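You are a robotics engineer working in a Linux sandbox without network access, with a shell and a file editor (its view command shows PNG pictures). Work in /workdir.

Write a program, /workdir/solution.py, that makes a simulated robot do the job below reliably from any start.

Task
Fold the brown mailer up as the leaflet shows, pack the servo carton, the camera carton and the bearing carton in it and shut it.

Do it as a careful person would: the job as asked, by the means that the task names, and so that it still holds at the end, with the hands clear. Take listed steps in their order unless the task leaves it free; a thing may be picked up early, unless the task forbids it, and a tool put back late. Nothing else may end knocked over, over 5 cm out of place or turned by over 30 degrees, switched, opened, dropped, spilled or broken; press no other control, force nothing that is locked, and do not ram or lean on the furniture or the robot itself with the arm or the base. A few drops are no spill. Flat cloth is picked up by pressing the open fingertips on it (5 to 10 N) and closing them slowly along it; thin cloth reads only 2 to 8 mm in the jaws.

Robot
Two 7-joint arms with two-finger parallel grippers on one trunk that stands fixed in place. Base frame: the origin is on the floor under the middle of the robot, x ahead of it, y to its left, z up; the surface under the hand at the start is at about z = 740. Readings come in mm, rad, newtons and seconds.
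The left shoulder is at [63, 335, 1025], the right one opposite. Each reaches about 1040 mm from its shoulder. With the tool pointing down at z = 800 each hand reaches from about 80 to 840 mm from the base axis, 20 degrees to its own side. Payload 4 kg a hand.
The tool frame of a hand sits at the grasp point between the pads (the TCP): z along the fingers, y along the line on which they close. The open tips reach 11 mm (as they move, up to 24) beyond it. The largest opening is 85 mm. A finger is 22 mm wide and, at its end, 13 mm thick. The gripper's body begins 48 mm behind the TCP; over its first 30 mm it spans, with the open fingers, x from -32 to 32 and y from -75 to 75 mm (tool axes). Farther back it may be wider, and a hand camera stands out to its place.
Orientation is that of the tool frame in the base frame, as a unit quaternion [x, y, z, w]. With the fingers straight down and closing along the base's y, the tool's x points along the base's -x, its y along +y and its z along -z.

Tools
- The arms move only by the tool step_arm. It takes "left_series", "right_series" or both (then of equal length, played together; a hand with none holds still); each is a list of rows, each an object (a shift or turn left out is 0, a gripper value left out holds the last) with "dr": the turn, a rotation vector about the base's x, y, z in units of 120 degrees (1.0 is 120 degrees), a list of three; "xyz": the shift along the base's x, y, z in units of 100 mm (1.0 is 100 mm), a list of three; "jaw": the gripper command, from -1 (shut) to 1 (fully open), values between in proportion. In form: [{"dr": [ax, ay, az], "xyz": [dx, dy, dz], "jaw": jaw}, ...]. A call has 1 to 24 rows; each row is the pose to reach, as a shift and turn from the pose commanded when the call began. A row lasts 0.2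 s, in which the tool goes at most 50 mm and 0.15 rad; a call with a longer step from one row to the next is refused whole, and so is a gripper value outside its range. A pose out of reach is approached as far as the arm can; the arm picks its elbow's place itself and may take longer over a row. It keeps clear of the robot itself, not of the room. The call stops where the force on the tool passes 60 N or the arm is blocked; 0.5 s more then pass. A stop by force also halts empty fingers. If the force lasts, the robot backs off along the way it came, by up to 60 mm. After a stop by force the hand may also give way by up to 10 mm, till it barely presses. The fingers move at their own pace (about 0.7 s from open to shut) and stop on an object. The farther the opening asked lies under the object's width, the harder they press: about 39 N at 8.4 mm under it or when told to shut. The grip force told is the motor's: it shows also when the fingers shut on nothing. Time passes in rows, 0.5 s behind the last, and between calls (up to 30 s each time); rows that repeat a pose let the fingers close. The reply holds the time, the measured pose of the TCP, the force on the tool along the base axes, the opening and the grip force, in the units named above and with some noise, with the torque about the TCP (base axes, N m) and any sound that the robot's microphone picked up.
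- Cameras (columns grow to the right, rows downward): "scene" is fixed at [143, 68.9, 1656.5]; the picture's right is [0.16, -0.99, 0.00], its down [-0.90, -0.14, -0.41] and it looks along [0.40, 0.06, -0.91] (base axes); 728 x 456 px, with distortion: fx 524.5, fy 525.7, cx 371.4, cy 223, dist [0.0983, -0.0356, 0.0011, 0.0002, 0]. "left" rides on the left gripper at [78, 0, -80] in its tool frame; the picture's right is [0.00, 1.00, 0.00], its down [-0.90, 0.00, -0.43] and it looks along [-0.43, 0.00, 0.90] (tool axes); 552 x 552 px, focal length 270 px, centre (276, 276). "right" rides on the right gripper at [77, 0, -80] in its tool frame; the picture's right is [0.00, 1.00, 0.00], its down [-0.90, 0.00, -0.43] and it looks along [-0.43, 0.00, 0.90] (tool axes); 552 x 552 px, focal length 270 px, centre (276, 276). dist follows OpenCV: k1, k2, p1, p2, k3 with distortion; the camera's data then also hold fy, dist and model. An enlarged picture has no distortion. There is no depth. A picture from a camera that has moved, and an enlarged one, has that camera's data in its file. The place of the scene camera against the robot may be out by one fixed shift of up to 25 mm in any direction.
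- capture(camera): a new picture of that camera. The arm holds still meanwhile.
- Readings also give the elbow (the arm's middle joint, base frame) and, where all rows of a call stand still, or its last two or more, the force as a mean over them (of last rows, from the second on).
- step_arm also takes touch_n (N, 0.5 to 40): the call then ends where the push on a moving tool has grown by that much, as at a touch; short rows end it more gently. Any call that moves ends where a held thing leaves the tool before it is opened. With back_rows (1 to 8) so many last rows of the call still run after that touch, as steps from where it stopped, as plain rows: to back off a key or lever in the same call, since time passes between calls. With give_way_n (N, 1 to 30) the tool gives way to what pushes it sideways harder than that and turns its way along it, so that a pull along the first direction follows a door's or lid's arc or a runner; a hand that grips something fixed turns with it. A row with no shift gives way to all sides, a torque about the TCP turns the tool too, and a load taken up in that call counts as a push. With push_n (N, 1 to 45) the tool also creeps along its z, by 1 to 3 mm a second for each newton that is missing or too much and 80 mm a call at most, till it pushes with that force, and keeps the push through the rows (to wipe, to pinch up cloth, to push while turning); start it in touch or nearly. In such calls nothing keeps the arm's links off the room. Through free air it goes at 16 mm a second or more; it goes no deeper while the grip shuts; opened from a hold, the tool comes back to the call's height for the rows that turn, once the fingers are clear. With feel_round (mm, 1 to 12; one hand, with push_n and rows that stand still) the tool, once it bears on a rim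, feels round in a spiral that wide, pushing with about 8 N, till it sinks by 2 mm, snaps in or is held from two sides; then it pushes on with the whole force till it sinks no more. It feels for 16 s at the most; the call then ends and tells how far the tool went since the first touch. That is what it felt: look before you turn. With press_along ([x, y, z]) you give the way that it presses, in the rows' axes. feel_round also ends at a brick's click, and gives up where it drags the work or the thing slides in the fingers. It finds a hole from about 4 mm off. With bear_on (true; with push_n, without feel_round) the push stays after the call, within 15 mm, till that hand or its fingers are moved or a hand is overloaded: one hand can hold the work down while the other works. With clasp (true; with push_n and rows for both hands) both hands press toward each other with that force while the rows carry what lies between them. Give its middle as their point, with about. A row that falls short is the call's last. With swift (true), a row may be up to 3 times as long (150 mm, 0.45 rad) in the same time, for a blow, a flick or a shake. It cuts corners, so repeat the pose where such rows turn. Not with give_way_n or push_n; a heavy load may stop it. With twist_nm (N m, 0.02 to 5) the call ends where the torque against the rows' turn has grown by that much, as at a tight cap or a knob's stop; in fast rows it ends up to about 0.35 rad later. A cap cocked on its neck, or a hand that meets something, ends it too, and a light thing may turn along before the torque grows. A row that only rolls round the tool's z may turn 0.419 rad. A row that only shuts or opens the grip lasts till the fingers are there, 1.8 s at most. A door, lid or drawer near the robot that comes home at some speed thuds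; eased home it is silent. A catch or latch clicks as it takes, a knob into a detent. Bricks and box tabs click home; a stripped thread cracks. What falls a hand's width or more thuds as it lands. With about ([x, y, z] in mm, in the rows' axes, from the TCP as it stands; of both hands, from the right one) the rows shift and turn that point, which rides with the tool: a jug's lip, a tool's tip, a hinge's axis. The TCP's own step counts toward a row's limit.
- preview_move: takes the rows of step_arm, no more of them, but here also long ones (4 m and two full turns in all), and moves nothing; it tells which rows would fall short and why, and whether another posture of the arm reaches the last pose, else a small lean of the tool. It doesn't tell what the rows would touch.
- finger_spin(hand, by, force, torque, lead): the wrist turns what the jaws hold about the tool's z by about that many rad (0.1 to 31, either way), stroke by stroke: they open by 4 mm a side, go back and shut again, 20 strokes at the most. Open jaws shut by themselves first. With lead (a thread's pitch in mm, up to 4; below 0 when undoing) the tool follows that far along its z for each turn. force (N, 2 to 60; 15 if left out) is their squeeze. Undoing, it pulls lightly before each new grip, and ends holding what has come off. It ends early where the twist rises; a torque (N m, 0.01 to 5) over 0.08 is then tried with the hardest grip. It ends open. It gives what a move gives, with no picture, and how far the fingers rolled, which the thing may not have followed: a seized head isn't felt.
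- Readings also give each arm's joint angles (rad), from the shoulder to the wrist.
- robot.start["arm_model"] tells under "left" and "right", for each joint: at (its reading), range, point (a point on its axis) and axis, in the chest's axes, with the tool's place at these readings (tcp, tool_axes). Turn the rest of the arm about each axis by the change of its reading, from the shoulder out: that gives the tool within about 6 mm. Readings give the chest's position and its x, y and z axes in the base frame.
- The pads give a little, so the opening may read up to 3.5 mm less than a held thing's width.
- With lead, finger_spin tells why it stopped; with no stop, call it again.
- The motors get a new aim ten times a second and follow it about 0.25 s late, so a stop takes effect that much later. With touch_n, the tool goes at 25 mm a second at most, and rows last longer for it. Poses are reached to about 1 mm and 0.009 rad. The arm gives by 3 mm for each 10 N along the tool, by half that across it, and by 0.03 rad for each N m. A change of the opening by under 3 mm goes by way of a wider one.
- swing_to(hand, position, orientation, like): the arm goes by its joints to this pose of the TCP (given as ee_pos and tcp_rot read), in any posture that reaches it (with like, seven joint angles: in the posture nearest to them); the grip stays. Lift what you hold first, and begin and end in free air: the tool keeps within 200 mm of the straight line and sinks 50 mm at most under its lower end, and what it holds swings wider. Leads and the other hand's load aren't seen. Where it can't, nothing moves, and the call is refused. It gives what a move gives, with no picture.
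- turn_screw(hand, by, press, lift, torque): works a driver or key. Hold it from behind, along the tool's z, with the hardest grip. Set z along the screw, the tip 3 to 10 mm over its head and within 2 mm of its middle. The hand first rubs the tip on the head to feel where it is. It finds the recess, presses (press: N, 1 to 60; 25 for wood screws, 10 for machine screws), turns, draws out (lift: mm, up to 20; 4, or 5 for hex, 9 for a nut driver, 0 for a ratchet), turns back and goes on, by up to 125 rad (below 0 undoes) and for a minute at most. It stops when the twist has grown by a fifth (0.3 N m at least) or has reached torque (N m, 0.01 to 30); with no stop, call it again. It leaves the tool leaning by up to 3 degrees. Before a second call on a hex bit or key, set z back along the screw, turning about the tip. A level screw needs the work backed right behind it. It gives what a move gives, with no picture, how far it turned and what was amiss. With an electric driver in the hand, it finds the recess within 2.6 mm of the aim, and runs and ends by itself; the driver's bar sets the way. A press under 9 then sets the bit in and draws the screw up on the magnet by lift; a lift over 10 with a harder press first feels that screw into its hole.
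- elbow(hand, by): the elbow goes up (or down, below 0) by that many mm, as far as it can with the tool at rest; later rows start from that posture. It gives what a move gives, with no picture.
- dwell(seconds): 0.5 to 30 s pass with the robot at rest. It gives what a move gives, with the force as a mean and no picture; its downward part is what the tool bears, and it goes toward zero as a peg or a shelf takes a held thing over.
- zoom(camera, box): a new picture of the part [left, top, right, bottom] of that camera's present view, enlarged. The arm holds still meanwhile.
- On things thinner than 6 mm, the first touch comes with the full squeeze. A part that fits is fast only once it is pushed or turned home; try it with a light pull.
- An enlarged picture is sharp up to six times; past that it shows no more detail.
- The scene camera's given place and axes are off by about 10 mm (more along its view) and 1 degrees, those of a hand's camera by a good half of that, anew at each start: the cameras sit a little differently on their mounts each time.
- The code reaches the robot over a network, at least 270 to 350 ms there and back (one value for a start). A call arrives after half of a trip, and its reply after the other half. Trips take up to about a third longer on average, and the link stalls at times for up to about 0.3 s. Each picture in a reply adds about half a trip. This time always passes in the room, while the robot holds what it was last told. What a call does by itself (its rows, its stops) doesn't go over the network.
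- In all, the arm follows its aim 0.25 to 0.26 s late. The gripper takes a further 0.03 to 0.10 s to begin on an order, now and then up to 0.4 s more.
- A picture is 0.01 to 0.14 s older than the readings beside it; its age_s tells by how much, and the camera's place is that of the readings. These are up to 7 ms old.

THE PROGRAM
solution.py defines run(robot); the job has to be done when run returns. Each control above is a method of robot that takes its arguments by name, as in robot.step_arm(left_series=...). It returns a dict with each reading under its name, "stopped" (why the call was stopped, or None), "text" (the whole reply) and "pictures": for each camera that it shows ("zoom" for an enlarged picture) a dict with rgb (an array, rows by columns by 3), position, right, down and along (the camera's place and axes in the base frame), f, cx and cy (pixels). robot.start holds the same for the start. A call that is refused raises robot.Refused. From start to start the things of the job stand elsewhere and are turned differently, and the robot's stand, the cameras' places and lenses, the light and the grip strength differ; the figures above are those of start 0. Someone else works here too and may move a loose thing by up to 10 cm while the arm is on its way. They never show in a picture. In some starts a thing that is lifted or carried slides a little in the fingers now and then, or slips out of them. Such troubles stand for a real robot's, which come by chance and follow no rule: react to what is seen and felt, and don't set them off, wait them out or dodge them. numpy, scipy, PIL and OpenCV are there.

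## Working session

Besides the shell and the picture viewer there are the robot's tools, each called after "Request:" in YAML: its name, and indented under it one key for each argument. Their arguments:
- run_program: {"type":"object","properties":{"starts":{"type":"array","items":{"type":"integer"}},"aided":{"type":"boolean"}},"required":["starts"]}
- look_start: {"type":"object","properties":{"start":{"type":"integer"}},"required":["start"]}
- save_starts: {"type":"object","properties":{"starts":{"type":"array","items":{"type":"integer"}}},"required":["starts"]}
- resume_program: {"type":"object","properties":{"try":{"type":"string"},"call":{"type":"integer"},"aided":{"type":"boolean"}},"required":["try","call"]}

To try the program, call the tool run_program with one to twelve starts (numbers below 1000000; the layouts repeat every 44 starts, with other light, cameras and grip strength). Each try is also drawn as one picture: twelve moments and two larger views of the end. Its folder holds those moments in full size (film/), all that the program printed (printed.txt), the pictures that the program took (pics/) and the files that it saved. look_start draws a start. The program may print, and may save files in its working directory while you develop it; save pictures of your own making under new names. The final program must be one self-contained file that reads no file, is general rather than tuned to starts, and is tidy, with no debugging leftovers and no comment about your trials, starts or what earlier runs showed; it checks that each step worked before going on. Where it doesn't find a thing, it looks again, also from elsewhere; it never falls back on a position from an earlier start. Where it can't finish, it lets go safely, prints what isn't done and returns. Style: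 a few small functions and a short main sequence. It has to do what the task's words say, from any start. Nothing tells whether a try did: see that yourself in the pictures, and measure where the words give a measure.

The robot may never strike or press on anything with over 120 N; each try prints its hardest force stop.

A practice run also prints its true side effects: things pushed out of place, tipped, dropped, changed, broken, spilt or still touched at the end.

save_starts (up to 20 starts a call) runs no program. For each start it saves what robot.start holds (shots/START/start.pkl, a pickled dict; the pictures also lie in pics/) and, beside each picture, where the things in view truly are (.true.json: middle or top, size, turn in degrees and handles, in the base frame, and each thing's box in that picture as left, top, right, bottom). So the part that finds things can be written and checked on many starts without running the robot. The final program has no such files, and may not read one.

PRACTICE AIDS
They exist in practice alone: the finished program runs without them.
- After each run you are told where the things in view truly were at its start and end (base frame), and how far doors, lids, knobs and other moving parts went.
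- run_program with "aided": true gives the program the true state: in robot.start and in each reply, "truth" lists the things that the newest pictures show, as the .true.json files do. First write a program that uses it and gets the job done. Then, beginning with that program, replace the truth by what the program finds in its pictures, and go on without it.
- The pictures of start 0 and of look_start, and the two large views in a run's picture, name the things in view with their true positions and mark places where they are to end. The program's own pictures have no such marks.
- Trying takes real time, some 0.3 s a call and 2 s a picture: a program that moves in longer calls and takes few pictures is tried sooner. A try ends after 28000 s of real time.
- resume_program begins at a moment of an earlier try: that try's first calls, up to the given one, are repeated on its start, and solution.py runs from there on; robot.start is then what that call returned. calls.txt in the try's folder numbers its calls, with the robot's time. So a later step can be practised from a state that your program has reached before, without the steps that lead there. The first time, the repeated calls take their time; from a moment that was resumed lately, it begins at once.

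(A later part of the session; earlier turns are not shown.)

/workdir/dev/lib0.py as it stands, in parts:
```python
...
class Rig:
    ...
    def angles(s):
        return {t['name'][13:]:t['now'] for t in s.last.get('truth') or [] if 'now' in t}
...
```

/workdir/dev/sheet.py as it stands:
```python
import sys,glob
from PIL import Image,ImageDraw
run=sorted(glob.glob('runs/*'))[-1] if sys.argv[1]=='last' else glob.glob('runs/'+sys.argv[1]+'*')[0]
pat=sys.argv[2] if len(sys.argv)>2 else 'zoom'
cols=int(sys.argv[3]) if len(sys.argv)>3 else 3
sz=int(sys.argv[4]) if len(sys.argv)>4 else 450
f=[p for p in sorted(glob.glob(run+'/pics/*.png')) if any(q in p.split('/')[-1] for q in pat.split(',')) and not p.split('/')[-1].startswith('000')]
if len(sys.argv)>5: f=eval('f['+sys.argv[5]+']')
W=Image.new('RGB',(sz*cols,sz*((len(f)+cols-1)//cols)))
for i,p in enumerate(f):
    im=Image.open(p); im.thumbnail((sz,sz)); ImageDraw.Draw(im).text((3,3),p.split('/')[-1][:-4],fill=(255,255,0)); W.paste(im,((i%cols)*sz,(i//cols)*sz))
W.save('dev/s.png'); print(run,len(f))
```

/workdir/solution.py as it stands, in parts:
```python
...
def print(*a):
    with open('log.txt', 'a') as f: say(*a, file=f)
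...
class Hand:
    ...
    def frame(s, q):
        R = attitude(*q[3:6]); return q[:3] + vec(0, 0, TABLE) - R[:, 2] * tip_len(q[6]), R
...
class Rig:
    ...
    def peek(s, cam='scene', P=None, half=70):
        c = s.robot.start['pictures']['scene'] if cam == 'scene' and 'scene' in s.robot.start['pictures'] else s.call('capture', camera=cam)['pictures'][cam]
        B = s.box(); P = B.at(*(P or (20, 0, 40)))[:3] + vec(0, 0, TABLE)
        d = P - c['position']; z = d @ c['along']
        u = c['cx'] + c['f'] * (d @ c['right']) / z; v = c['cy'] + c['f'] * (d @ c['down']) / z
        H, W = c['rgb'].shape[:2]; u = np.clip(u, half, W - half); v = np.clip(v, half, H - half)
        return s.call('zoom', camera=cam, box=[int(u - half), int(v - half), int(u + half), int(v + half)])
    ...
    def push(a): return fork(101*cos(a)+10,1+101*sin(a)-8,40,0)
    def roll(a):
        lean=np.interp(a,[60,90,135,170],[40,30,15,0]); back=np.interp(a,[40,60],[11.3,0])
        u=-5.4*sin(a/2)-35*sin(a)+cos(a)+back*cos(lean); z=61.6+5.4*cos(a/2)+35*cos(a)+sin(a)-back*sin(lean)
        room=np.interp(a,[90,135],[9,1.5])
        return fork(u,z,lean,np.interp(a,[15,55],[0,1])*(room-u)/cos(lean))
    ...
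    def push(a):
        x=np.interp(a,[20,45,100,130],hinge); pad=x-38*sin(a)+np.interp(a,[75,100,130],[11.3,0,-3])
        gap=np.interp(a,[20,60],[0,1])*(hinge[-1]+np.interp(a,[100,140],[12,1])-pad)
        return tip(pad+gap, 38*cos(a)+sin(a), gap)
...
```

```bash
mkdir -p /workdir/dev/src; cd /workdir/dev/src; cat > a_geometry.py <<'E'
"""Folds the mailer, packs the three cartons into it and shuts it.

Lengths are in mm and angles in degrees; heights count from the table top. The mailer's own
frame lies in the middle of its floor, with x toward the lid and y to the left.
"""
import itertools
import re

import cv2
import numpy as np
from scipy.spatial.transform import Rotation

TABLE = np.array([0, 0, 740.0])
SIDE = {'left': 1, 'right': -1}


class Failed(Exception):
    """A step did not work; the text says what is not done."""


# ---------------------------------------------------------------- geometry

def vec(*values):
    return np.array(values, float)


def sin(angle):
    return np.sin(np.radians(angle))


def cos(angle):
    return np.cos(np.radians(angle))


def wrap(angle, period=360):
    return (angle + period / 2) % period - period / 2


def turn(rotation_vector):
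    return cv2.Rodrigues(np.radians(vec(*rotation_vector)))[0]


def grid(*axes):
    return np.stack(np.meshgrid(*axes, indexing='ij'), -1).reshape(-1, len(axes)).astype(float)


def place(points, spots):
    """Points of a thing in the base frame, for one (x, y, yaw) of the thing or for many."""
    x, y, yaw = np.moveaxis(np.asarray(spots, float)[..., None], -2, 0)
    px, py, pz = np.asarray(points, float).T
    return np.stack(np.broadcast_arrays(x + cos(yaw) * px - sin(yaw) * py,
                                        y + sin(yaw) * px + cos(yaw) * py, pz), -1)


def pose(x, y, z, lean_x=0, lean_y=0, azimuth=180, gap=0):
    """A hand's pose: where its fingertips are, the way the tool's back leans, the side its
    camera is on, and the opening of the fingers."""
    return vec(x, y, z, lean_x, lean_y, azimuth, gap)


def shift(x=0, y=0, z=0):
    return vec(x, y, z, 0, 0, 0, 0)


class Frame:
    """The place of a thing on the table."""

    def __init__(self, x, y, yaw):
        self.spot = vec(x, y, yaw)

    def along(self, x, y):
        return place([(x, y, 0)], (0, 0, self.spot[2]))[0, :2]

    def at(self, x, y, z, lean_x=0, lean_y=0, azimuth=180, gap=0):
        """A hand's pose that is given in this frame."""
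        return pose(*place([(x, y, z)], self.spot)[0], *self.along(lean_x, lean_y),
                    azimuth + self.spot[2], gap)

    def near(self, spot, mm, degrees):
        error = self.spot - spot
        return np.hypot(*error[:2]) < mm and abs(wrap(error[2])) < degrees


# ---------------------------------------------------------------- the mailer

def list_panels():
    """name: (the panel it hangs on, the way it points, how far out its crease is, outline)"""
    def scaled(points, sx, sy):
        return [(sx * x, sy * y) for x, y in points]

    def across(points):
        return points + scaled(points[::-1], 1, -1)

    def lengthwise(points):
        return points + scaled(points[::-1], -1, 1)

    panels = {
        'floor': (None, (0, 0), 0, across([(-51.2, 87.2), (51.2, 87.2)])),
        'front': ('floor', (-1, 0), 51.2, across(
            [(-51.2, 84.6), (-111.8, 84.6), (-111.8, 11.3), (-106, 9.5), (-101.5, 3)])),
        'back': ('floor', (1, 0), 51.2, across([(51.2, 84.6), (111.7, 84.6)])),
        'lid': ('back', (1, 0), 111.7, across([(111.7, 77.7), (211.4, 77.7)])),
        'tuck': ('lid', (1, 0), 211.4, across(
            [(211.4, 72.8), (244, 72.8), (252.5, 70.7), (259.7, 65.7), (264, 59.5), (266, 51)]))}
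    ear = [(54.5, 84.6), (55.5, 129), (58.4, 131.4), (94, 131.4), (108.4, 106.8), (109.8, 84.6)]
    wing = [(115, 77.7), (115.5, 84), (119.7, 95.5), (124.9, 103.1), (132.3, 111), (143.1, 120),
            (155.5, 128.8), (187, 128.8), (206, 77.7)]
    for side, s in SIDE.items():
        for name, parent, crease, outline in (
                ('front ear', 'front', 84.6, scaled(ear, -1, 1)),
                ('back ear', 'back', 84.6, ear),
                ('wing', 'lid', 77.7, wing),
                ('outer', 'floor', 87.2, lengthwise([(52.6, 87.2), (52.6, 147.8)])),
                ('ridge', side + ' outer', 147.8, lengthwise([(48.7, 147.8), (48.7, 153.2)])),
                ('inner', side + ' ridge', 153.2,
                 lengthwise([(48.5, 153.2), (45.5, 212), (10, 212), (8, 214.5)]))):
            panels[f'{side} {name}'] = (parent, (0, s), crease, scaled(outline, 1, s))
    return panels


def rim_of(outline, spacing=7):
    """Points along an outline, each with the direction that points out of it."""
    corners = np.c_[outline, np.ones(len(outline))]
    up = (0, 0, np.sign(cv2.contourArea(np.float32(outline), oriented=True)))
    points, outward = [], []
    for a, b in zip(corners, np.roll(corners, -1, 0)):
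        length = np.linalg.norm(b - a)
        count = int(length / spacing)
        points += [a + (b - a) * (k + .5) / count for k in range(count)]
        outward += [np.cross(b - a, up) / length] * count
    return np.array(points), np.array(outward)


PANELS = list_panels()
RIMS = {name: rim_of(panel[3]) for name, panel in PANELS.items()}
CREASES = list(PANELS)[1:]


class Mailer(Frame):
    """The mailer's place and the angles of its creases, with the doubt about each angle."""

    def __init__(self, x, y, yaw, angles=None):
        super().__init__(x, y, yaw)
        self.angles = dict.fromkeys(CREASES, 0.0) | (angles or {})
        self.doubt = dict.fromkeys(CREASES, .3)

    def expect(self, angles, doubt):
        self.angles.update(angles)
        self.doubt.update(dict.fromkeys(angles, doubt))

    def hinged(self):
        """The turn and shift of each panel from where it lies in the flat blank."""
        moves = {'floor': (np.eye(3), np.zeros(3))}
        for name in CREASES:
            parent, (dx, dy), crease, _ = PANELS[name]
            fold, hinge = turn(vec(dy, -dx, 0) * self.angles[name]), vec(dx * crease, dy * crease, 1)
            turned, shifted = moves[parent]
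            moves[name] = turned @ fold, shifted + turned @ (hinge - fold @ hinge)
        return moves

    def outlines(self):
        return [place(np.c_[PANELS[name][3], np.ones(len(PANELS[name][3]))] @ turned.T + shifted, self.spot)
                for name, (turned, shifted) in self.hinged().items()]

    def rim(self, out=0.0, up=0.0):
        """The edge points of all panels in the mailer's frame, moved out of and off each panel."""
        return np.vstack([(RIMS[name][0] + out * RIMS[name][1] + (0, 0, up)) @ turned.T + shifted
                          for name, (turned, shifted) in self.hinged().items()])


E
cat > b_vision.py <<'E'
# ---------------------------------------------------------------- seeing

CARD, MAT = 1, -1


class Camera:
    """What is learnt about a camera: the error of its mount (shift, turn) and its colour cast."""

    def __init__(self):
        self.error, self.cast = np.zeros(6), 0.0


class View:
    """A picture, with its pixels sorted into brown card, blue mat and all else."""

    def __init__(self, picture, camera):
        self.picture, self.camera = picture, camera
        self.axes = np.array([picture['right'], picture['down'], picture['along']])
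        self.rgb = cv2.GaussianBlur(np.float32(picture['rgb']), (0, 0), .7) + 4
        self.warmth = self.rgb[..., 0] - self.rgb[..., 2]
        self.sort_pixels()

    def sort_pixels(self):
        red, green, blue = np.moveaxis(np.log(self.rgb), 2, 0)
        self.tint, self.greenness = red - blue - self.camera.cast, green - (red + blue) / 2
        plain = (abs(self.greenness - .04) < .12) & (self.rgb.max(2) > 30)
        self.kind = np.float32(CARD * (plain & (self.tint > .2) & (self.tint < 1.2))
                               + MAT * (plain & (self.tint < -.1) & (self.tint > -.8)))

    def local(self, points):
        error = self.camera.error
        return (points + TABLE - self.picture['position']) @ (turn(error[3:]) @ self.axes).T + error[:3]

    def project(self, points):
        picture, local = self.picture, self.local(points)
        x, y = np.moveaxis(local[..., :2] / np.maximum(local[..., 2:], 10), -1, 0)
        if 'dist' in picture:
            k1, k2, p1, p2, k3 = picture['dist']
            r2 = np.minimum(x * x + y * y, 1.5)
            gain = 1 + r2 * (k1 + r2 * (k2 + r2 * k3))
            x, y = (x * gain + 2 * p1 * x * y + p2 * (r2 + 2 * x * x),
                    y * gain + 2 * p2 * x * y + p1 * (r2 + 2 * y * y))
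        return np.stack([picture['cx'] + picture['f'] * x,
                         picture['cy'] + picture.get('fy', picture['f']) * y], -1) - .5

    def cover(self, outlines):
        """The pixels that these outlines fill."""
        mask = np.zeros(self.kind.shape, np.uint8)
        for outline in outlines:
            cv2.fillPoly(mask, [np.int32(self.project(outline) * 16)], 1, shift=4)
        return mask


def read(image, pixels, smooth=False):
    """The image's values at rows of pixels; 0 outside it."""
    return cv2.remap(image, np.float32(pixels), None, cv2.INTER_LINEAR if smooth else cv2.INTER_NEAREST)


def search(views, mailer, spots):
    """Of these places, the one where most of the mailer's edges have card inside and mat outside."""
    inner, outer, scores = mailer.rim(-10)[::6], mailer.rim(14)[::6], []
    for some in np.array_split(spots, len(spots) // 4000 + 1):
        pairs = [read(view.kind, view.project(place(inner, some)))
                 - read(view.kind, view.project(place(outer, some))) for view in views]
        scores.append((np.hstack(pairs) == CARD - MAT).sum(1))
    return spots[np.hstack(scores).argmax()]


def match_edges(view, mailer, reach):
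    """Looks for the step from card to mat near each point of the mailer's expected silhouette.
    Gives the points found, the way out at each, where the step lies that way and how sure it is,
    and the share of the points in sight that were found."""
    points, beside, above = (place(mailer.rim(*by), mailer.spot) for by in ((0, 0), (1, 0), (0, 1)))
    pixels = view.project(points)
    tangent = view.project(points + np.cross(above - points, beside - points)) - pixels
    way = tangent[:, ::-1] * (1, -1) / (np.linalg.norm(tangent, axis=1, keepdims=True) + 1e-9)
    mask = np.float32(view.cover(mailer.outlines()))
    way *= np.diff(read(mask, pixels[:, None] + vec(3, -3)[:, None] * way[:, None]))
    line = pixels[:, None] + np.arange(-reach - 3, reach + 4)[:, None] * way[:, None]
    kind, warmth = (np.lib.stride_tricks.sliding_window_view(values, 7, 1)
                    for values in (read(view.kind, line), read(view.warmth, line, True)))
    step = (kind[..., 0] == CARD) & (kind[..., 6] == MAT)
    strength = step * (warmth[..., :3].sum(2) - warmth[..., 4:].sum(2))
    best = (strength * np.exp(-np.linspace(-1, 1, 2 * reach + 1) ** 2 / 2)).argmax(1)
    found = np.flatnonzero(strength.max(1) > 40)
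    profile = warmth[found, best[found]]
    card_share = ((profile - profile[:, 6:]) / (profile[:, :1] - profile[:, 6:])).clip(0, 1)
    thickness = abs(((view.project(above) - pixels) * way).sum(1))[found]
    offset = best[found] - reach - 3.5 + card_share.sum(1) - thickness
    noise = np.hypot(.5, .5 * view.picture['f'] / view.local(points[found])[:, 2])
    in_sight = way.any(1) & (kind[:, reach, [0, 6]] != 0).all(1)
    return found, way[found], (pixels[found] * way[found]).sum(1) + offset, noise, in_sight.sum()


def fit(views, mailer, cameras=(), reaches=(14, 14, 8, 8, 4, 3, 3)):
    """Moves and bends the mailer, and corrects these cameras, till its edges match the views.
    Gives the share of the visible edges that match, and how far off its place may be."""
    def put(values):
        mailer.spot = values[:3]
        mailer.angles = dict(zip(CREASES, values[3:]))
        for camera, error in zip(cameras, values[3 + len(CREASES):].reshape(-1, 6)):
            camera.error = error

    def misses(values):
        put(values)
        points = place(mailer.rim(), mailer.spot)
        return np.hstack([((view.project(points[found]) * way).sum(1) - seen) / noise
                          for view, (found, way, seen, noise, _) in zip(views, matches)])

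    values = expected = np.hstack([mailer.spot, [mailer.angles[name] for name in CREASES],
                                   *[camera.error for camera in cameras]])
    doubt = np.hstack([5, 5, 2, [mailer.doubt[name] for name in CREASES], [3, 3, 3, .4, .4, .4] * len(cameras)])
    for reach in reaches:
        matches = [match_edges(view, mailer, reach) for view in views]
        miss = misses(values)
        slopes = np.stack([(misses(values + .01 * unit) - miss) / .01 for unit in np.eye(len(values))], 1)
        weighted = slopes.T / (1 + (3 * miss / reach) ** 2)
        spread = np.linalg.inv(weighted @ slopes + np.diag(doubt ** -2))
        values = values - spread @ (weighted @ miss + (values - expected) / doubt ** 2)
        put(values)
    matched = (abs(miss) < 2.5).sum() / max(sum(match[4] for match in matches), 30)
    return matched, np.sqrt(np.diag(spread)[:3] @ (1, 1, 4))


E
cat > c_hands.py <<'E'
# ---------------------------------------------------------------- moving

def tip_length(gap):
    """How far the fingertips reach beyond the tool's origin."""
    return np.interp(gap, [0, 21, 43, 64, 85], [24.1, 24.1, 22, 17.9, 11.2])


def tool_frame(q):
    axes = turn((-q[4], q[3], 0)) @ turn((0, 0, q[5])) @ np.diag([1, -1, -1])
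    return q[:3] + TABLE - axes[:, 2] * tip_length(q[6]), axes


class Hand:
    """One arm, moved through fingertip poses."""

    def __init__(self, rig, name):
        self.rig, self.name, self.side = rig, name, SIDE[name]
        self.other = None
        self.bearing = 0
        self.aim = pose(0, 0, 0, gap=min(self.reading('opening'), 85))
        self.sync()

    def reading(self, key):
        return self.rig.reply[f'{self.name}_{key}']

    def force(self):
        return vec(*(self.rig.reply.get(f'{self.name}_mean force') or self.reading('wrist_force')))

    def is_free(self):
        return np.linalg.norm(self.force()) < 2.5

    def unwound(self, azimuth):
        """The azimuth within the range that this wrist can roll through."""
        return wrap(azimuth + 45 * self.side) - 45 * self.side

    def measured(self):
        axes = Rotation.from_quat(self.reading('tcp_rot')).as_matrix()
        back, gap = -axes[:, 2], self.aim[6]
        slant = max(np.hypot(*back[:2]), 1e-9)
        lean = back[:2] / slant * np.degrees(np.arctan2(slant, back[2]))
        x, y, _ = turn((-lean[1], lean[0], 0)).T @ axes[:, 0]
        tip = self.reading('ee_pos') - TABLE - back * tip_length(gap)
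        return pose(*tip, *lean, self.unwound(np.degrees(np.arctan2(y, x))), gap)

    def sync(self):
        self.aim = self.measured()

    def rows(self, way, mm):
        """The way cut into steps of at most so many mm."""
        rows, start = [], self.aim
        for end in way:
            end = pose(*end[:5], self.unwound(end[5]), end[6])
            length = np.linalg.norm(tool_frame(end)[0] - tool_frame(start)[0])
            angle = np.hypot(*(end - start)[3:5]) + abs(end - start)[5]
            rows += list(np.linspace(start, end, int(max(length / mm, angle / 8)) + 2)[1:])
            start = end
        return rows

    def play(self, rows, **options):
        origin, axes = tool_frame(self.aim)
        series = [{'xyz': list((position - origin) / 100),
                   'dr': list(Rotation.from_matrix(turned @ axes.T).as_rotvec(degrees=True) / 120),
                   'jaw': float(np.clip(q[6] / 42.5 - 1, -1, 1))}
                  for q, (position, turned) in zip(rows, map(tool_frame, rows))]
        self.aim = rows[-1]
        return self.rig.call('step_arm', **{f'{self.name}_series': series}, **options)['stopped']

    def move(self, *way, mm=45, rest=0, sync=True):
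        """Goes through the poses and rests for so many rows. Tells whether it got through.
        With sync off, the way goes on from the pose last asked for, which keeps up a push."""
        self.bearing = 0
        if sync and self.is_free():
            self.sync()
        rows = self.rows(way, mm)
        rows += rows[-1:] * rest
        stops = 0
        while rows:
            some, rows = rows[:24], rows[24:]
            why = self.play(some)
            if why:
                self.sync()
                stops += 1
                row = re.search(r'row (\d+)', why)
                if stops > 3 or not row or not ('held thing' in why or self.other.name in why):
                    return False
                self.other.keep_bearing()
                rows = self.rows(some[int(row.group(1)) - 1:] + rows, 45)
        if self.is_free() and abs(self.measured() - self.aim).max() > 4:
            self.sync()
        return True

    def by(self, x=0, y=0, z=0, **options):
        if self.is_free():
            self.sync()
        return self.move(self.aim + shift(x, y, z), **options)

    def travel(self, q, height=0, **options):
        """Goes to a pose by way of this height."""
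        self.sync()
        height = max(height, q[2])
        return self.move(self.aim + shift(z=max(height - self.aim[2], 0)), q + shift(z=height - q[2]), q, **options)

    def bear(self, force):
        """Presses down and keeps pressing while the other hand works."""
        self.play([self.aim] * 6, push_n=force, press_along=[0, 0, -1], bear_on=True)
        self.bearing = force

    def keep_bearing(self):
        if self.force()[2] < .6 * self.bearing:
            self.sync()
            self.bear(self.bearing)

    def let_go(self, height):
        """Takes the fingers straight up from what they press on."""
        self.bearing = 0
        self.rig.call('step_arm', **{f'{self.name}_series': [{'xyz': [0, 0, .4]}]})
        self.sync()
        self.move(self.aim + shift(z=max(height - self.aim[2], 0)))


class Rig:
    """The robot, its newest readings and what it knows of the mailer."""

    def __init__(self, robot):
        self.robot, self.reply = robot, robot.start
        self.left, self.right = Hand(self, 'left'), Hand(self, 'right')
        self.left.other, self.right.other = self.right, self.left
        self.cameras = {name: Camera() for name in ('left', 'right', 'scene')}
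        self.mailer = Mailer(0, 0, 0)
        self.clicks = 0

    def call(self, tool, **arguments):
        reply = getattr(self.robot, tool)(**arguments)
        if 'left_ee_pos' in reply:
            self.reply = reply
        self.clicks += 'click' in reply['text']
        return reply

    def wait(self, seconds):
        self.call('dwell', seconds=seconds)

    def view(self, camera):
        return View(self.call('capture', camera=camera)['pictures'][camera], self.cameras[camera])


E
cat > ../t_survey.py <<'E'
import pickle
def run(robot):
    rig=Rig(robot); pics=[]
    for h,y in ((rig.left,290),(rig.right,-40)):
        s=h.side
        h.move(pose(400,y+s*60,300,-5,0,180,85))
    for h,y in ((rig.left,290),(rig.right,-40)):
        s=h.side
        for q in (pose(400,y,280,-5,0,180,85),pose(430,y-s*40,280,0,0,-90*s,85),pose(490,y,280,0,0,0,85)):
            h.move(q,rest=1); pics.append((h.name,rig.view(h.name).picture)); print((h.measured()-h.aim).round(1), h.aim.round())
        h.move(pose(350,y+s*140,280,0,0,180,85))
    pics.append(('scene',rig.view('scene').picture))
    pickle.dump(pics,open('survey.pkl','wb'))
E
cd /workdir; cat dev/src/[abc]_*.py dev/t_survey.py > solution.py; python3 -c "import solution"
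```

```text
(no output)
```

Request:
run_program:
  starts: [0,4,6,11,23,37]
  aided: true

```text
start 0: the program ran to its end; ended at 30 s after 17 calls; force stops 0; side effects: none; picture: runs/051_start0/film.png
truly, at the start (base frame, mm): brown mailer middle [421.0, 215.0, 741.0], turned -74.0 degrees; servo carton middle [624.0, -18.0, 750.0], turned 59.0 degrees; brown mailer inside top [425.0, 216.0, 742.0], turned -74.0 degrees; camera carton middle [632.0, -144.0, 748.0], turned -15.0 degrees; bearing carton middle [488.0, -90.0, 748.0], turned -54.0 degrees; brown mailer left back ear middle [468.0, 340.0, 741.0], turned to 0.0 degrees (shut 90.0, open 0.0); brown mailer left lid wing middle [549.0, 356.0, 741.0], turned to 0.0 degrees (shut 90.0, open 0.0); brown mailer back wall middle [499.0, 238.0, 741.0], turned to -0.0 degrees (shut 90.0, open 0.0); brown mailer lid middle [576.0, 260.0, 741.0], turned to -0.0 degrees (shut 90.0, open 0.0); brown mailer left outer wall middle [388.0, 328.0, 741.0], turned to -0.0 degrees (shut 90.0, open 0.0); brown mailer left wall top middle [379.0, 360.0, 741.0], turned to -0.0 degrees (shut 90.0, open 0.0); brown mailer left inner wall middle [370.0, 391.0, 741.0], turned to -0.0 degrees (shut 90.0, open 0.0); brown mailer tuck flap middle [650.0, 282.0, 741.0], turned to -0.0 degrees (shut 90.0, open 0.0); pin cap middle [460.0, 518.0, 752.0], turned 90.0 degrees; gear cover middle [588.0, 528.0, 756.0], turned -90.0 degrees; brown mailer left front ear middle [315.0, 295.0, 741.0], turned to -0.0 degrees (shut 90.0, open 0.0)
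truly, at the end (base frame, mm): brown mailer middle [421.0, 215.0, 741.0], turned -74.0 degrees; servo carton middle [624.0, -18.0, 750.0], turned 59.0 degrees; brown mailer inside top [425.0, 216.0, 742.0], turned -74.0 degrees; camera carton middle [632.0, -144.0, 748.0], turned -15.0 degrees; bearing carton middle [488.0, -90.0, 748.0], turned -54.0 degrees; brown mailer left inner wall middle [370.0, 391.0, 741.0], turned to -0.0 degrees (shut 90.0, open 0.0); pin cap middle [395.0, 518.0, 752.0], turned 90.0 degrees; brown mailer left wall top middle [379.0, 360.0, 741.0], turned to -0.0 degrees (shut 90.0, open 0.0); brown mailer left outer wall middle [388.0, 328.0, 741.0], turned to -0.0 degrees (shut 90.0, open 0.0); pin cap middle [460.0, 518.0, 752.0], turned 90.0 degrees; brown mailer left front ear middle [315.0, 295.0, 741.0], turned to -0.0 degrees (shut 90.0, open 0.0); claw link middle [395.0, 595.0, 757.0], turned -90.0 degrees; brown mailer left back ear middle [468.0, 340.0, 741.0], turned to 0.0 degrees (shut 90.0, open 0.0); blue lead middle [471.0, -315.0, 742.0]; gear arm middle [460.0, 595.0, 757.0], turned -90.0 degrees; parts board middle [510.0, 570.0, 747.0], turned -90.0 degrees
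truly, parts that move: brown mailer left back ear turns from 90 (shut) to 0 (open) degrees: 0 at the start, 0 to 0 on the way, 0 at the end; brown mailer left lid wing turns from 90 (shut) to 0 (open) degrees: 0 at the start, 0 to 0 on the way, 0 at the end; brown mailer back wall turns from 90 (shut) to 0 (open) degrees: -0 at the start, -0 to -0 on the way, -0 at the end; brown mailer lid turns from 90 (shut) to 0 (open) degrees: -0 at the start, -0 to -0 on the way, -0 at the end; brown mailer left outer wall turns from 90 (shut) to 0 (open) degrees: -0 at the start, -0 to -0 on the way, -0 at the end; brown mailer left wall top turns from 90 (shut) to 0 (open) degrees: -0 at the start, -0 to -0 on the way, -0 at the end; brown mailer left inner wall turns from 90 (shut) to 0 (open) degrees: -0 at the start, -0 to -0 on the way, -0 at the end; brown mailer tuck flap turns from 90 (shut) to 0 (open) degrees: -0 at the start, -0 to -0 on the way, -0 at the end
[-2.1 -0.8 -0.6 -0.   0.2 -0.1  0. ] [ 400.  290.  280.   -5.    0. -180.   85.]
[0. 0. 0. 0. 0. 0. 0.] [ 418.  264.  279.   -2.   -0. -122.   85.]
[0. 0. 0. 0. 0. 0. 0.] [ 418.  265.  278.   -2.    0. -121.   85.]
[-0.3 -0.   0.3  0.2 -0.3  0.   0. ] [400. -40. 280.  -5.   0. 180.  85.]
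[-0.2  1.5 -0.1 -0.   0.3  0.1  0. ] [430.   0. 280.   0.   0.  90.  85.]
[-0.9  0.2  0.2 -0.1 -0.3  0.2  0. ] [490. -40. 280.   0.   0.   0.  85.]

start 4: the program ran to its end; ended at 31 s after 17 calls; force stops 0; side effects: none; picture: runs/051_start4/film.png
truly, at the start (base frame, mm): brown mailer middle [341.0, 227.0, 741.0], turned -120.0 degrees; servo carton middle [385.0, -72.0, 750.0], turned 44.0 degrees; brown mailer inside top [344.0, 225.0, 742.0], turned -120.0 degrees; camera carton middle [481.0, -74.0, 748.0], turned 68.0 degrees; bearing carton middle [609.0, -19.0, 748.0], turned -126.0 degrees; gear cover middle [488.0, 528.0, 756.0], turned -90.0 degrees; brown mailer left inner wall middle [433.0, 385.0, 741.0], turned to -0.0 degrees (shut 90.0, open 0.0); right claw finger middle [482.0, 612.0, 764.0], turned -90.0 degrees; brown mailer left wall top middle [417.0, 357.0, 741.0], turned to -0.0 degrees (shut 90.0, open 0.0); leaflet middle [747.0, 261.0, 873.0], turned -94.0 degrees; parts board middle [410.0, 570.0, 747.0], turned -90.0 degrees; brown mailer left back ear middle [464.0, 279.0, 741.0], turned to 0.0 degrees (shut 90.0, open 0.0); brown mailer left outer wall middle [400.0, 329.0, 741.0], turned to -0.0 degrees (shut 90.0, open 0.0); pin cap middle [360.0, 518.0, 752.0], turned 90.0 degrees; brown mailer left lid wing middle [531.0, 231.0, 741.0], turned to 0.0 degrees (shut 90.0, open 0.0); gear arm middle [360.0, 595.0, 757.0], turned -90.0 degrees
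truly, at the end (base frame, mm): brown mailer middle [341.0, 227.0, 741.0], turned -120.0 degrees; servo carton middle [385.0, -72.0, 750.0], turned 44.0 degrees; brown mailer inside top [344.0, 225.0, 742.0], turned -120.0 degrees; camera carton middle [481.0, -74.0, 748.0], turned 68.0 degrees; bearing carton middle [609.0, -19.0, 748.0], turned -126.0 degrees; pin cap middle [360.0, 518.0, 752.0], turned 90.0 degrees; pin cap middle [295.0, 518.0, 752.0], turned 90.0 degrees; brown mailer left front ear middle [326.0, 360.0, 741.0], turned to -0.0 degrees (shut 90.0, open 0.0); brown mailer left inner wall middle [433.0, 385.0, 741.0], turned to -0.0 degrees (shut 90.0, open 0.0); brown mailer left wall top middle [417.0, 357.0, 741.0], turned to -0.0 degrees (shut 90.0, open 0.0); brown mailer left outer wall middle [400.0, 329.0, 741.0], turned to -0.0 degrees (shut 90.0, open 0.0); blue lead middle [371.0, -315.0, 742.0]; gear cover middle [488.0, 528.0, 756.0], turned -90.0 degrees; gear arm middle [360.0, 595.0, 757.0], turned -90.0 degrees; claw link middle [295.0, 595.0, 757.0], turned -90.0 degrees; parts board middle [410.0, 570.0, 747.0], turned -90.0 degrees
truly, parts that move: brown mailer left inner wall turns from 90 (shut) to 0 (open) degrees: -0 at the start, -0 to -0 on the way, -0 at the end; brown mailer left wall top turns from 90 (shut) to 0 (open) degrees: -0 at the start, -0 to -0 on the way, -0 at the end; brown mailer left back ear turns from 90 (shut) to 0 (open) degrees: 0 at the start, 0 to 0 on the way, 0 at the end; brown mailer left outer wall turns from 90 (shut) to 0 (open) degrees: -0 at the start, -0 to -0 on the way, -0 at the end; brown mailer left lid wing turns from 90 (shut) to 0 (open) degrees: 0 at the start, 0 to 0 on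 the way, 0 at the end; brown mailer left front ear turns from 90 (shut) to 0 (open) degrees: -0 at the start, -0 to -0 on the way, -0 at the end; brown mailer front wall turns from 90 (shut) to 0 (open) degrees: 0 at the start, 0 to 0 on the way, 0 at the end; brown mailer back wall turns from 90 (shut) to 0 (open) degrees: -0 at the start, -0 to -0 on the way, -0 at the end
[ 0.3 -1.   0.7  0.1 -0.   0.   0. ] [ 400.  290.  280.   -5.    0. -180.   85.]
[0. 0. 0. 0. 0. 0. 0.] [ 418.  265.  280.   -2.   -0. -122.   85.]
[0. 0. 0. 0. 0. 0. 0.] [ 418.  266.  281.   -2.   -0. -121.   85.]
[-0.6  1.   0.3 -0.2  0.1  0.   0. ] [400. -40. 280.  -5.   0. 180.  85.]
[ 0.7 -0.4  0.1  0.1 -0.2  0.   0. ] [430.   0. 280.   0.   0.  90.  85.]
[-0.1  0.   0.2  0.2  0.   0.   0. ] [490. -40. 280.   0.   0.   0.  85.]

start 6: the program ran to its end; ended at 36 s after 17 calls; force stops 0; side effects: none; picture: runs/051_start6/film.png
truly, at the start (base frame, mm): brown mailer middle [476.0, 219.0, 741.0], turned -91.0 degrees; servo carton middle [699.0, -88.0, 750.0], turned 88.0 degrees; brown mailer inside top [480.0, 219.0, 742.0], turned -91.0 degrees; camera carton middle [507.0, -50.0, 748.0], turned -112.0 degrees; bearing carton middle [627.0, 29.0, 748.0], turned -56.0 degrees; brown mailer left outer wall middle [479.0, 336.0, 741.0], turned to -0.0 degrees (shut 90.0, open 0.0); brown mailer back wall middle [558.0, 217.0, 741.0], turned to -0.0 degrees (shut 90.0, open 0.0); brown mailer front wall middle [395.0, 221.0, 741.0], turned to 0.0 degrees (shut 90.0, open 0.0); brown mailer left back ear middle [559.0, 323.0, 741.0], turned to 0.0 degrees (shut 90.0, open 0.0); brown mailer left front ear middle [399.0, 327.0, 741.0], turned to -0.0 degrees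 (shut 90.0, open 0.0); brown mailer left wall top middle [480.0, 369.0, 741.0], turned to -0.0 degrees (shut 90.0, open 0.0); brown mailer left inner wall middle [481.0, 401.0, 741.0], turned to -0.0 degrees (shut 90.0, open 0.0); brown mailer right outer wall middle [473.0, 101.0, 741.0], turned to -0.0 degrees (shut 90.0, open 0.0); brown mailer right back ear middle [554.0, 110.0, 741.0], turned to 0.0 degrees (shut 90.0, open 0.0); brown mailer lid middle [638.0, 215.0, 741.0], turned to -0.0 degrees (shut 90.0, open 0.0); brown mailer right front ear middle [394.0, 114.0, 741.0], turned to -0.0 degrees (shut 90.0, open 0.0)
truly, at the end (base frame, mm): brown mailer middle [476.0, 219.0, 741.0], turned -91.0 degrees; servo carton middle [699.0, -88.0, 750.0], turned 88.0 degrees; brown mailer inside top [480.0, 219.0, 742.0], turned -91.0 degrees; camera carton middle [507.0, -50.0, 748.0], turned -112.0 degrees; bearing carton middle [627.0, 29.0, 748.0], turned -56.0 degrees; brown mailer left front ear middle [399.0, 327.0, 741.0], turned to -0.0 degrees (shut 90.0, open 0.0); brown mailer left inner wall middle [481.0, 401.0, 741.0], turned to -0.0 degrees (shut 90.0, open 0.0); brown mailer left wall top middle [480.0, 369.0, 741.0], turned to -0.0 degrees (shut 90.0, open 0.0); pin cap middle [445.0, 568.0, 752.0], turned 90.0 degrees; brown mailer left outer wall middle [479.0, 336.0, 741.0], turned to -0.0 degrees (shut 90.0, open 0.0); blue lead middle [521.0, -265.0, 742.0]; pin cap middle [510.0, 568.0, 752.0], turned 90.0 degrees; brown mailer front wall middle [395.0, 221.0, 741.0], turned to 0.0 degrees (shut 90.0, open 0.0); claw link middle [445.0, 645.0, 757.0], turned -90.0 degrees; brown mailer left back ear middle [559.0, 323.0, 741.0], turned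 to 0.0 degrees (shut 90.0, open 0.0); brown mailer right inner wall middle [472.0, 36.0, 741.0], turned to -0.0 degrees (shut 90.0, open 0.0)
truly, parts that move: brown mailer left outer wall turns from 90 (shut) to 0 (open) degrees: -0 at the start, -0 to -0 on the way, -0 at the end; brown mailer back wall turns from 90 (shut) to 0 (open) degrees: -0 at the start, -0 to -0 on the way, -0 at the end; brown mailer front wall turns from 90 (shut) to 0 (open) degrees: 0 at the start, 0 to 0 on the way, 0 at the end; brown mailer left back ear turns from 90 (shut) to 0 (open) degrees: 0 at the start, 0 to 0 on the way, 0 at the end; brown mailer left front ear turns from 90 (shut) to 0 (open) degrees: -0 at the start, -0 to -0 on the way, -0 at the end; brown mailer left wall top turns from 90 (shut) to 0 (open) degrees: -0 at the start, -0 to -0 on the way, -0 at the end; brown mailer left inner wall turns from 90 (shut) to 0 (open) degrees: -0 at the start, -0 to -0 on the way, -0 at the end; brown mailer right outer wall turns from 90 (shut) to 0 (open) degrees: -0 at the start, -0 to -0 on the way, -0 at the end
[-0.6 -1.8 -2.4 -0.3 -0.3 -0.1  0. ] [ 400.  290.  280.   -5.    0. -180.   85.]
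[-1.2  0.3  1.  -0.2 -0.1  0.2  0. ] [430. 250. 280.   0.   0. -90.  85.]
[-0.1 -0.4  0.6  0.1  0.1  0.2  0. ] [490. 290. 280.   0.   0.   0.  85.]
[ 1.4  2.  -2.1 -0.2  0.2 -0.1  0. ] [400. -40. 280.  -5.   0. 180.  85.]
[-1.1  0.2  2.6 -0.2  0.1  0.2  0. ] [430.   0. 280.   0.   0.  90.  85.]
[ 0.4 -0.1  0.7 -0.1 -0.   0.   0. ] [490. -40. 280.   0.   0.   0.  85.]

start 11: the program ran to its end; ended at 38 s after 17 calls; force stops 0; side effects: none; picture: runs/051_start11/film.png
truly, at the start (base frame, mm): brown mailer middle [430.0, 94.0, 741.0], turned 93.0 degrees; servo carton middle [550.0, -186.0, 750.0], turned 18.0 degrees; brown mailer inside top [426.0, 94.0, 742.0], turned 93.0 degrees; camera carton middle [359.0, -189.0, 748.0], turned -173.0 degrees; bearing carton middle [459.0, -183.0, 748.0], turned -26.0 degrees; blue lead middle [471.0, -415.0, 742.0]; blue plug middle [578.0, -385.0, 745.0], turned -90.0 degrees; blue plug middle [578.0, -445.0, 745.0], turned -90.0 degrees; brown mailer front wall middle [512.0, 98.0, 741.0], turned to 0.0 degrees (shut 90.0, open 0.0); brown mailer right outer wall middle [425.0, 211.0, 741.0], turned to -0.0 degrees (shut 90.0, open 0.0); red plug middle [579.0, -524.0, 746.0], turned -90.0 degrees; brown mailer right front ear middle [505.0, 204.0, 741.0], turned to -0.0 degrees (shut 90.0, open 0.0); brown mailer back wall middle [349.0, 90.0, 741.0], turned to 0.0 degrees (shut 90.0, open 0.0); brown mailer right wall top middle [423.0, 244.0, 741.0], turned to -0.0 degrees (shut 90.0, open 0.0); brown mailer right back ear middle [346.0, 196.0, 741.0], turned to 0.0 degrees (shut 90.0, open 0.0); brown mailer right inner wall middle [422.0, 276.0, 741.0], turned to -0.0 degrees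 (shut 90.0, open 0.0)
truly, at the end (base frame, mm): brown mailer middle [430.0, 94.0, 741.0], turned 93.0 degrees; servo carton middle [550.0, -186.0, 750.0], turned 18.0 degrees; brown mailer inside top [426.0, 94.0, 742.0], turned 93.0 degrees; camera carton middle [359.0, -189.0, 748.0], turned -173.0 degrees; bearing carton middle [459.0, -183.0, 748.0], turned -26.0 degrees; pin cap middle [395.0, 418.0, 752.0], turned 90.0 degrees; claw link middle [395.0, 495.0, 757.0], turned -90.0 degrees; pin cap middle [460.0, 418.0, 752.0], turned 90.0 degrees; gear arm middle [460.0, 495.0, 757.0], turned -90.0 degrees; brown mailer left inner wall middle [439.0, -89.0, 741.0], turned to -0.0 degrees (shut 90.0, open 0.0); brown mailer left wall top middle [437.0, -57.0, 741.0], turned to -0.0 degrees (shut 90.0, open 0.0); brown mailer left back ear middle [356.0, -16.0, 741.0], turned to 0.0 degrees (shut 90.0, open 0.0); parts board middle [510.0, 470.0, 747.0], turned -90.0 degrees; brown mailer right inner wall middle [422.0, 276.0, 741.0], turned to -0.0 degrees (shut 90.0, open 0.0); brown mailer left outer wall middle [436.0, -24.0, 741.0], turned to -0.0 degrees (shut 90.0, open 0.0); brown mailer left lid wing middle [273.0, -13.0, 741.0], turned to 0.0 degrees (shut 90.0, open 0.0)
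truly, parts that move: brown mailer front wall turns from 90 (shut) to 0 (open) degrees: 0 at the start, 0 to 0 on the way, 0 at the end; brown mailer right outer wall turns from 90 (shut) to 0 (open) degrees: -0 at the start, -0 to -0 on the way, -0 at the end; brown mailer right front ear turns from 90 (shut) to 0 (open) degrees: -0 at the start, -0 to -0 on the way, -0 at the end; brown mailer back wall turns from 90 (shut) to 0 (open) degrees: 0 at the start, 0 to 0 on the way, 0 at the end; brown mailer right wall top turns from 90 (shut) to 0 (open) degrees: -0 at the start, -0 to -0 on the way, -0 at the end; brown mailer right back ear turns from 90 (shut) to 0 (open) degrees: 0 at the start, 0 to 0 on the way, 0 at the end; brown mailer right inner wall turns from 90 (shut) to 0 (open) degrees: -0 at the start, -0 to -0 on the way, -0 at the end; brown mailer left inner wall turns from 90 (shut) to 0 (open) degrees: -0 at the start, -0 to -0 on the way, -0 at the end
[-0.2 -1.4 -2.1  0.3 -0.2  0.   0. ] [ 400.  290.  280.   -5.    0. -180.   85.]
[ 1.   0.6 -0.3  0.2 -0.1  0.   0. ] [430. 250. 280.   0.   0. -90.  85.]
[ 0.1 -0.9 -0.7  0.2 -0.3  0.2  0. ] [490. 290. 280.   0.   0.   0.  85.]
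[-0.1 -0.7 -1.1 -0.   0.2  0.   0. ] [400. -40. 280.  -5.   0. 180.  85.]
[ 1.1 -0.4  0.8 -0.2 -0.1  0.   0. ] [430.   0. 280.   0.   0.  90.  85.]
[-0.8  0.9  0.3 -0.  -0.1  0.   0. ] [490. -40. 280.   0.   0.   0.  85.]

start 23: the program ran to its end; ended at 36 s after 17 calls; force stops 0; side effects: none; picture: runs/051_start23/film.png
truly, at the start (base frame, mm): brown mailer middle [438.0, 60.0, 741.0], turned -85.0 degrees; servo carton middle [554.0, -95.0, 750.0], turned 123.0 degrees; brown mailer inside top [442.0, 61.0, 742.0], turned -85.0 degrees; camera carton middle [341.0, -119.0, 748.0], turned 94.0 degrees; bearing carton middle [658.0, -139.0, 748.0], turned -28.0 degrees; blue plug middle [528.0, -385.0, 745.0], turned -90.0 degrees; blue plug middle [528.0, -445.0, 745.0], turned -90.0 degrees; brown mailer right inner wall middle [453.0, -122.0, 741.0], turned to -0.0 degrees (shut 90.0, open 0.0); blue lead middle [421.0, -415.0, 742.0]; brown mailer right wall top middle [450.0, -90.0, 741.0], turned to -0.0 degrees (shut 90.0, open 0.0); brown mailer right back ear middle [526.0, -39.0, 741.0], turned to 0.0 degrees (shut 90.0, open 0.0); brown mailer left outer wall middle [428.0, 178.0, 741.0], turned to -0.0 degrees (shut 90.0, open 0.0); brown mailer left wall top middle [426.0, 211.0, 741.0], turned to -0.0 degrees (shut 90.0, open 0.0); brown mailer left inner wall middle [423.0, 243.0, 741.0], turned to -0.0 degrees (shut 90.0, open 0.0); brown mailer right outer wall middle [447.0, -57.0, 741.0], turned to -0.0 degrees (shut 90.0, open 0.0); brown mailer right lid wing middle [607.0, -26.0, 741.0], turned to 0.0 degrees (shut 90.0, open 0.0)
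truly, at the end (base frame, mm): brown mailer middle [438.0, 60.0, 741.0], turned -85.0 degrees; servo carton middle [554.0, -95.0, 750.0], turned 123.0 degrees; brown mailer inside top [442.0, 61.0, 742.0], turned -85.0 degrees; camera carton middle [341.0, -119.0, 748.0], turned 94.0 degrees; bearing carton middle [658.0, -139.0, 748.0], turned -28.0 degrees; pin cap middle [345.0, 418.0, 752.0], turned 90.0 degrees; claw link middle [345.0, 495.0, 757.0], turned -90.0 degrees; pin cap middle [410.0, 418.0, 752.0], turned 90.0 degrees; gear arm middle [410.0, 495.0, 757.0], turned -90.0 degrees; parts board middle [460.0, 470.0, 747.0], turned -90.0 degrees; brown mailer right inner wall middle [453.0, -122.0, 741.0], turned to -0.0 degrees (shut 90.0, open 0.0); brown mailer right front ear middle [367.0, -52.0, 741.0], turned to -0.0 degrees (shut 90.0, open 0.0); brown mailer right wall top middle [450.0, -90.0, 741.0], turned to -0.0 degrees (shut 90.0, open 0.0); brown mailer right outer wall middle [447.0, -57.0, 741.0], turned to -0.0 degrees (shut 90.0, open 0.0); gear cover middle [538.0, 428.0, 756.0], turned -90.0 degrees; right claw finger middle [532.0, 512.0, 764.0], turned -90.0 degrees
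truly, parts that move: brown mailer right inner wall turns from 90 (shut) to 0 (open) degrees: -0 at the start, -0 to -0 on the way, -0 at the end; brown mailer right wall top turns from 90 (shut) to 0 (open) degrees: -0 at the start, -0 to -0 on the way, -0 at the end; brown mailer right back ear turns from 90 (shut) to 0 (open) degrees: 0 at the start, 0 to 0 on the way, 0 at the end; brown mailer left outer wall turns from 90 (shut) to 0 (open) degrees: -0 at the start, -0 to -0 on the way, -0 at the end; brown mailer left wall top turns from 90 (shut) to 0 (open) degrees: -0 at the start, -0 to -0 on the way, -0 at the end; brown mailer left inner wall turns from 90 (shut) to 0 (open) degrees: -0 at the start, -0 to -0 on the way, -0 at the end; brown mailer right outer wall turns from 90 (shut) to 0 (open) degrees: -0 at the start, -0 to -0 on the way, -0 at the end; brown mailer right lid wing turns from 90 (shut) to 0 (open) degrees: 0 at the start, 0 to 0 on the way, 0 at the end
[-0.8 -0.4  0.8  0.1  0.3  0.   0. ] [ 400.  290.  280.   -5.    0. -180.   85.]
[ 0.6  0.6 -0.4 -0.   0.2  0.   0. ] [430. 250. 280.   0.   0. -90.  85.]
[ 1.1 -0.7  0.   0.2  0.3  0.   0. ] [490. 290. 280.   0.   0.   0.  85.]
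[ 1.   0.9 -0.3 -0.  -0.1 -0.3  0. ] [400. -40. 280.  -5.   0. 180.  85.]
[-0.7 -0.1  0.6  0.3  0.   0.2  0. ] [430.   0. 280.   0.   0.  90.  85.]
[ 0.3 -0.2  0.   0.1  0.2 -0.1  0. ] [490. -40. 280.   0.   0.   0.  85.]

start 37: the program ran to its end; ended at 37 s after 17 calls; force stops 0; side effects: none; picture: runs/051_start37/film.png
truly, at the start (base frame, mm): brown mailer middle [304.0, 188.0, 741.0], turned -106.0 degrees; servo carton middle [375.0, -76.0, 750.0], turned -46.0 degrees; brown mailer inside top [307.0, 187.0, 742.0], turned -106.0 degrees; camera carton middle [503.0, -65.0, 748.0], turned 155.0 degrees; bearing carton middle [659.0, -49.0, 748.0], turned 178.0 degrees; brown mailer left lid wing middle [487.0, 239.0, 741.0], turned to 0.0 degrees (shut 90.0, open 0.0); blue plug middle [478.0, -285.0, 745.0], turned -90.0 degrees; brown mailer left back ear middle [410.0, 268.0, 741.0], turned to 0.0 degrees (shut 90.0, open 0.0); brown mailer lid middle [459.0, 143.0, 741.0], turned to -0.0 degrees (shut 90.0, open 0.0); brown mailer right lid wing middle [432.0, 47.0, 741.0], turned to 0.0 degrees (shut 90.0, open 0.0); brown mailer back wall middle [382.0, 165.0, 741.0], turned to -0.0 degrees (shut 90.0, open 0.0); brown mailer tuck flap middle [533.0, 122.0, 741.0], turned to -0.0 degrees (shut 90.0, open 0.0); blue plug middle [478.0, -345.0, 745.0], turned -90.0 degrees; brown mailer left outer wall middle [336.0, 301.0, 741.0], turned to -0.0 degrees (shut 90.0, open 0.0); brown mailer left wall top middle [345.0, 332.0, 741.0], turned to -0.0 degrees (shut 90.0, open 0.0); brown mailer left inner wall middle [354.0, 363.0, 741.0], turned to -0.0 degrees (shut 90.0, open 0.0)
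truly, at the end (base frame, mm): brown mailer middle [304.0, 188.0, 741.0], turned -106.0 degrees; servo carton middle [375.0, -76.0, 750.0], turned -46.0 degrees; brown mailer inside top [307.0, 187.0, 742.0], turned -106.0 degrees; camera carton middle [503.0, -65.0, 748.0], turned 155.0 degrees; bearing carton middle [659.0, -49.0, 748.0], turned 178.0 degrees; pin cap middle [360.0, 518.0, 752.0], turned 90.0 degrees; pin cap middle [295.0, 518.0, 752.0], turned 90.0 degrees; brown mailer left inner wall middle [354.0, 363.0, 741.0], turned to -0.0 degrees (shut 90.0, open 0.0); brown mailer left wall top middle [345.0, 332.0, 741.0], turned to -0.0 degrees (shut 90.0, open 0.0); brown mailer left outer wall middle [336.0, 301.0, 741.0], turned to -0.0 degrees (shut 90.0, open 0.0); blue lead middle [371.0, -315.0, 742.0]; gear cover middle [488.0, 528.0, 756.0], turned -90.0 degrees; gear arm middle [360.0, 595.0, 757.0], turned -90.0 degrees; claw link middle [295.0, 595.0, 757.0], turned -90.0 degrees; parts board middle [410.0, 570.0, 747.0], turned -90.0 degrees; brown mailer left front ear middle [256.0, 312.0, 741.0], turned to -0.0 degrees (shut 90.0, open 0.0)
truly, parts that move: brown mailer left lid wing turns from 90 (shut) to 0 (open) degrees: 0 at the start, 0 to 0 on the way, 0 at the end; brown mailer left back ear turns from 90 (shut) to 0 (open) degrees: 0 at the start, 0 to 0 on the way, 0 at the end; brown mailer lid turns from 90 (shut) to 0 (open) degrees: -0 at the start, -0 to -0 on the way, -0 at the end; brown mailer right lid wing turns from 90 (shut) to 0 (open) degrees: 0 at the start, 0 to 0 on the way, 0 at the end; brown mailer back wall turns from 90 (shut) to 0 (open) degrees: -0 at the start, -0 to -0 on the way, -0 at the end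; brown mailer tuck flap turns from 90 (shut) to 0 (open) degrees: -0 at the start, -0 to -0 on the way, -0 at the end; brown mailer left outer wall turns from 90 (shut) to 0 (open) degrees: -0 at the start, -0 to -0 on the way, -0 at the end; brown mailer left wall top turns from 90 (shut) to 0 (open) degrees: -0 at the start, -0 to -0 on the way, -0 at the end
[-1.8 -0.5 -1.5 -0.  -0.5  0.3  0. ] [ 400.  290.  280.   -5.    0. -180.   85.]
[ 0.9  0.1  1.9 -0.3 -0.   0.   0. ] [430. 250. 280.   0.   0. -90.  85.]
[-0.   0.2 -0.4  0.1  0.2 -0.1  0. ] [490. 290. 280.   0.   0.   0.  85.]
[ 0.3  2.3  1.8  0.2  0.2 -0.1  0. ] [400. -40. 280.  -5.   0. 180.  85.]
[-0.6  1.3 -2.3 -0.   0.2  0.2  0. ] [430.   0. 280.   0.   0.  90.  85.]
[ 1.4 -0.5  0.2  0.1  0.2  0.2  0. ] [490. -40. 280.   0.   0.   0.  85.]
```

```bash
cd /workdir; ls -d runs/05*; cat runs/05[1-9]*/printed.txt | head -12; python3 dev/sheet.py 052 png 4 400 2>/dev/null; python3 dev/sheet.py 052 left,right,scene 4 400
```

```text
runs/050_start21
runs/051_start0
runs/051_start11
runs/051_start23
runs/051_start37
runs/051_start4
runs/051_start6
[-2.1 -0.8 -0.6 -0.   0.2 -0.1  0. ] [ 400.  290.  280.   -5.    0. -180.   85.]
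[0. 0. 0. 0. 0. 0. 0.] [ 418.  264.  279.   -2.   -0. -122.   85.]
[0. 0. 0. 0. 0. 0. 0.] [ 418.  265.  278.   -2.    0. -121.   85.]
[-0.3 -0.   0.3  0.2 -0.3  0.   0. ] [400. -40. 280.  -5.   0. 180.  85.]
[-0.2  1.5 -0.1 -0.   0.3  0.1  0. ] [430.   0. 280.   0.   0.  90.  85.]
[-0.9  0.2  0.2 -0.1 -0.3  0.2  0. ] [490. -40. 280.   0.   0.   0.  85.]
[-0.2 -1.4 -2.1  0.3 -0.2  0.   0. ] [ 400.  290.  280.   -5.    0. -180.   85.]
[ 1.   0.6 -0.3  0.2 -0.1  0.   0. ] [430. 250. 280.   0.   0. -90.  85.]
[ 0.1 -0.9 -0.7  0.2 -0.3  0.2  0. ] [490. 290. 280.   0.   0.   0.  85.]
[-0.1 -0.7 -1.1 -0.   0.2  0.   0. ] [400. -40. 280.  -5.   0. 180.  85.]
[ 1.1 -0.4  0.8 -0.2 -0.1  0.   0. ] [430.   0. 280.   0.   0.  90.  85.]
[-0.8  0.9  0.3 -0.  -0.1  0.   0. ] [490. -40. 280.   0.   0.   0.  85.]Traceback (most recent call last):
  File "/workdir/dev/sheet.py", line 3, in <module>
    run=sorted(glob.glob('runs/*'))[-1] if sys.argv[1]=='last' else glob.glob('runs/'+sys.argv[1]+'*')[0]
                                                                    ~~~~~~~~~~~~~~~~~~~~~~~~~~~~~~~~~~^^^
IndexError: list index out of range
```

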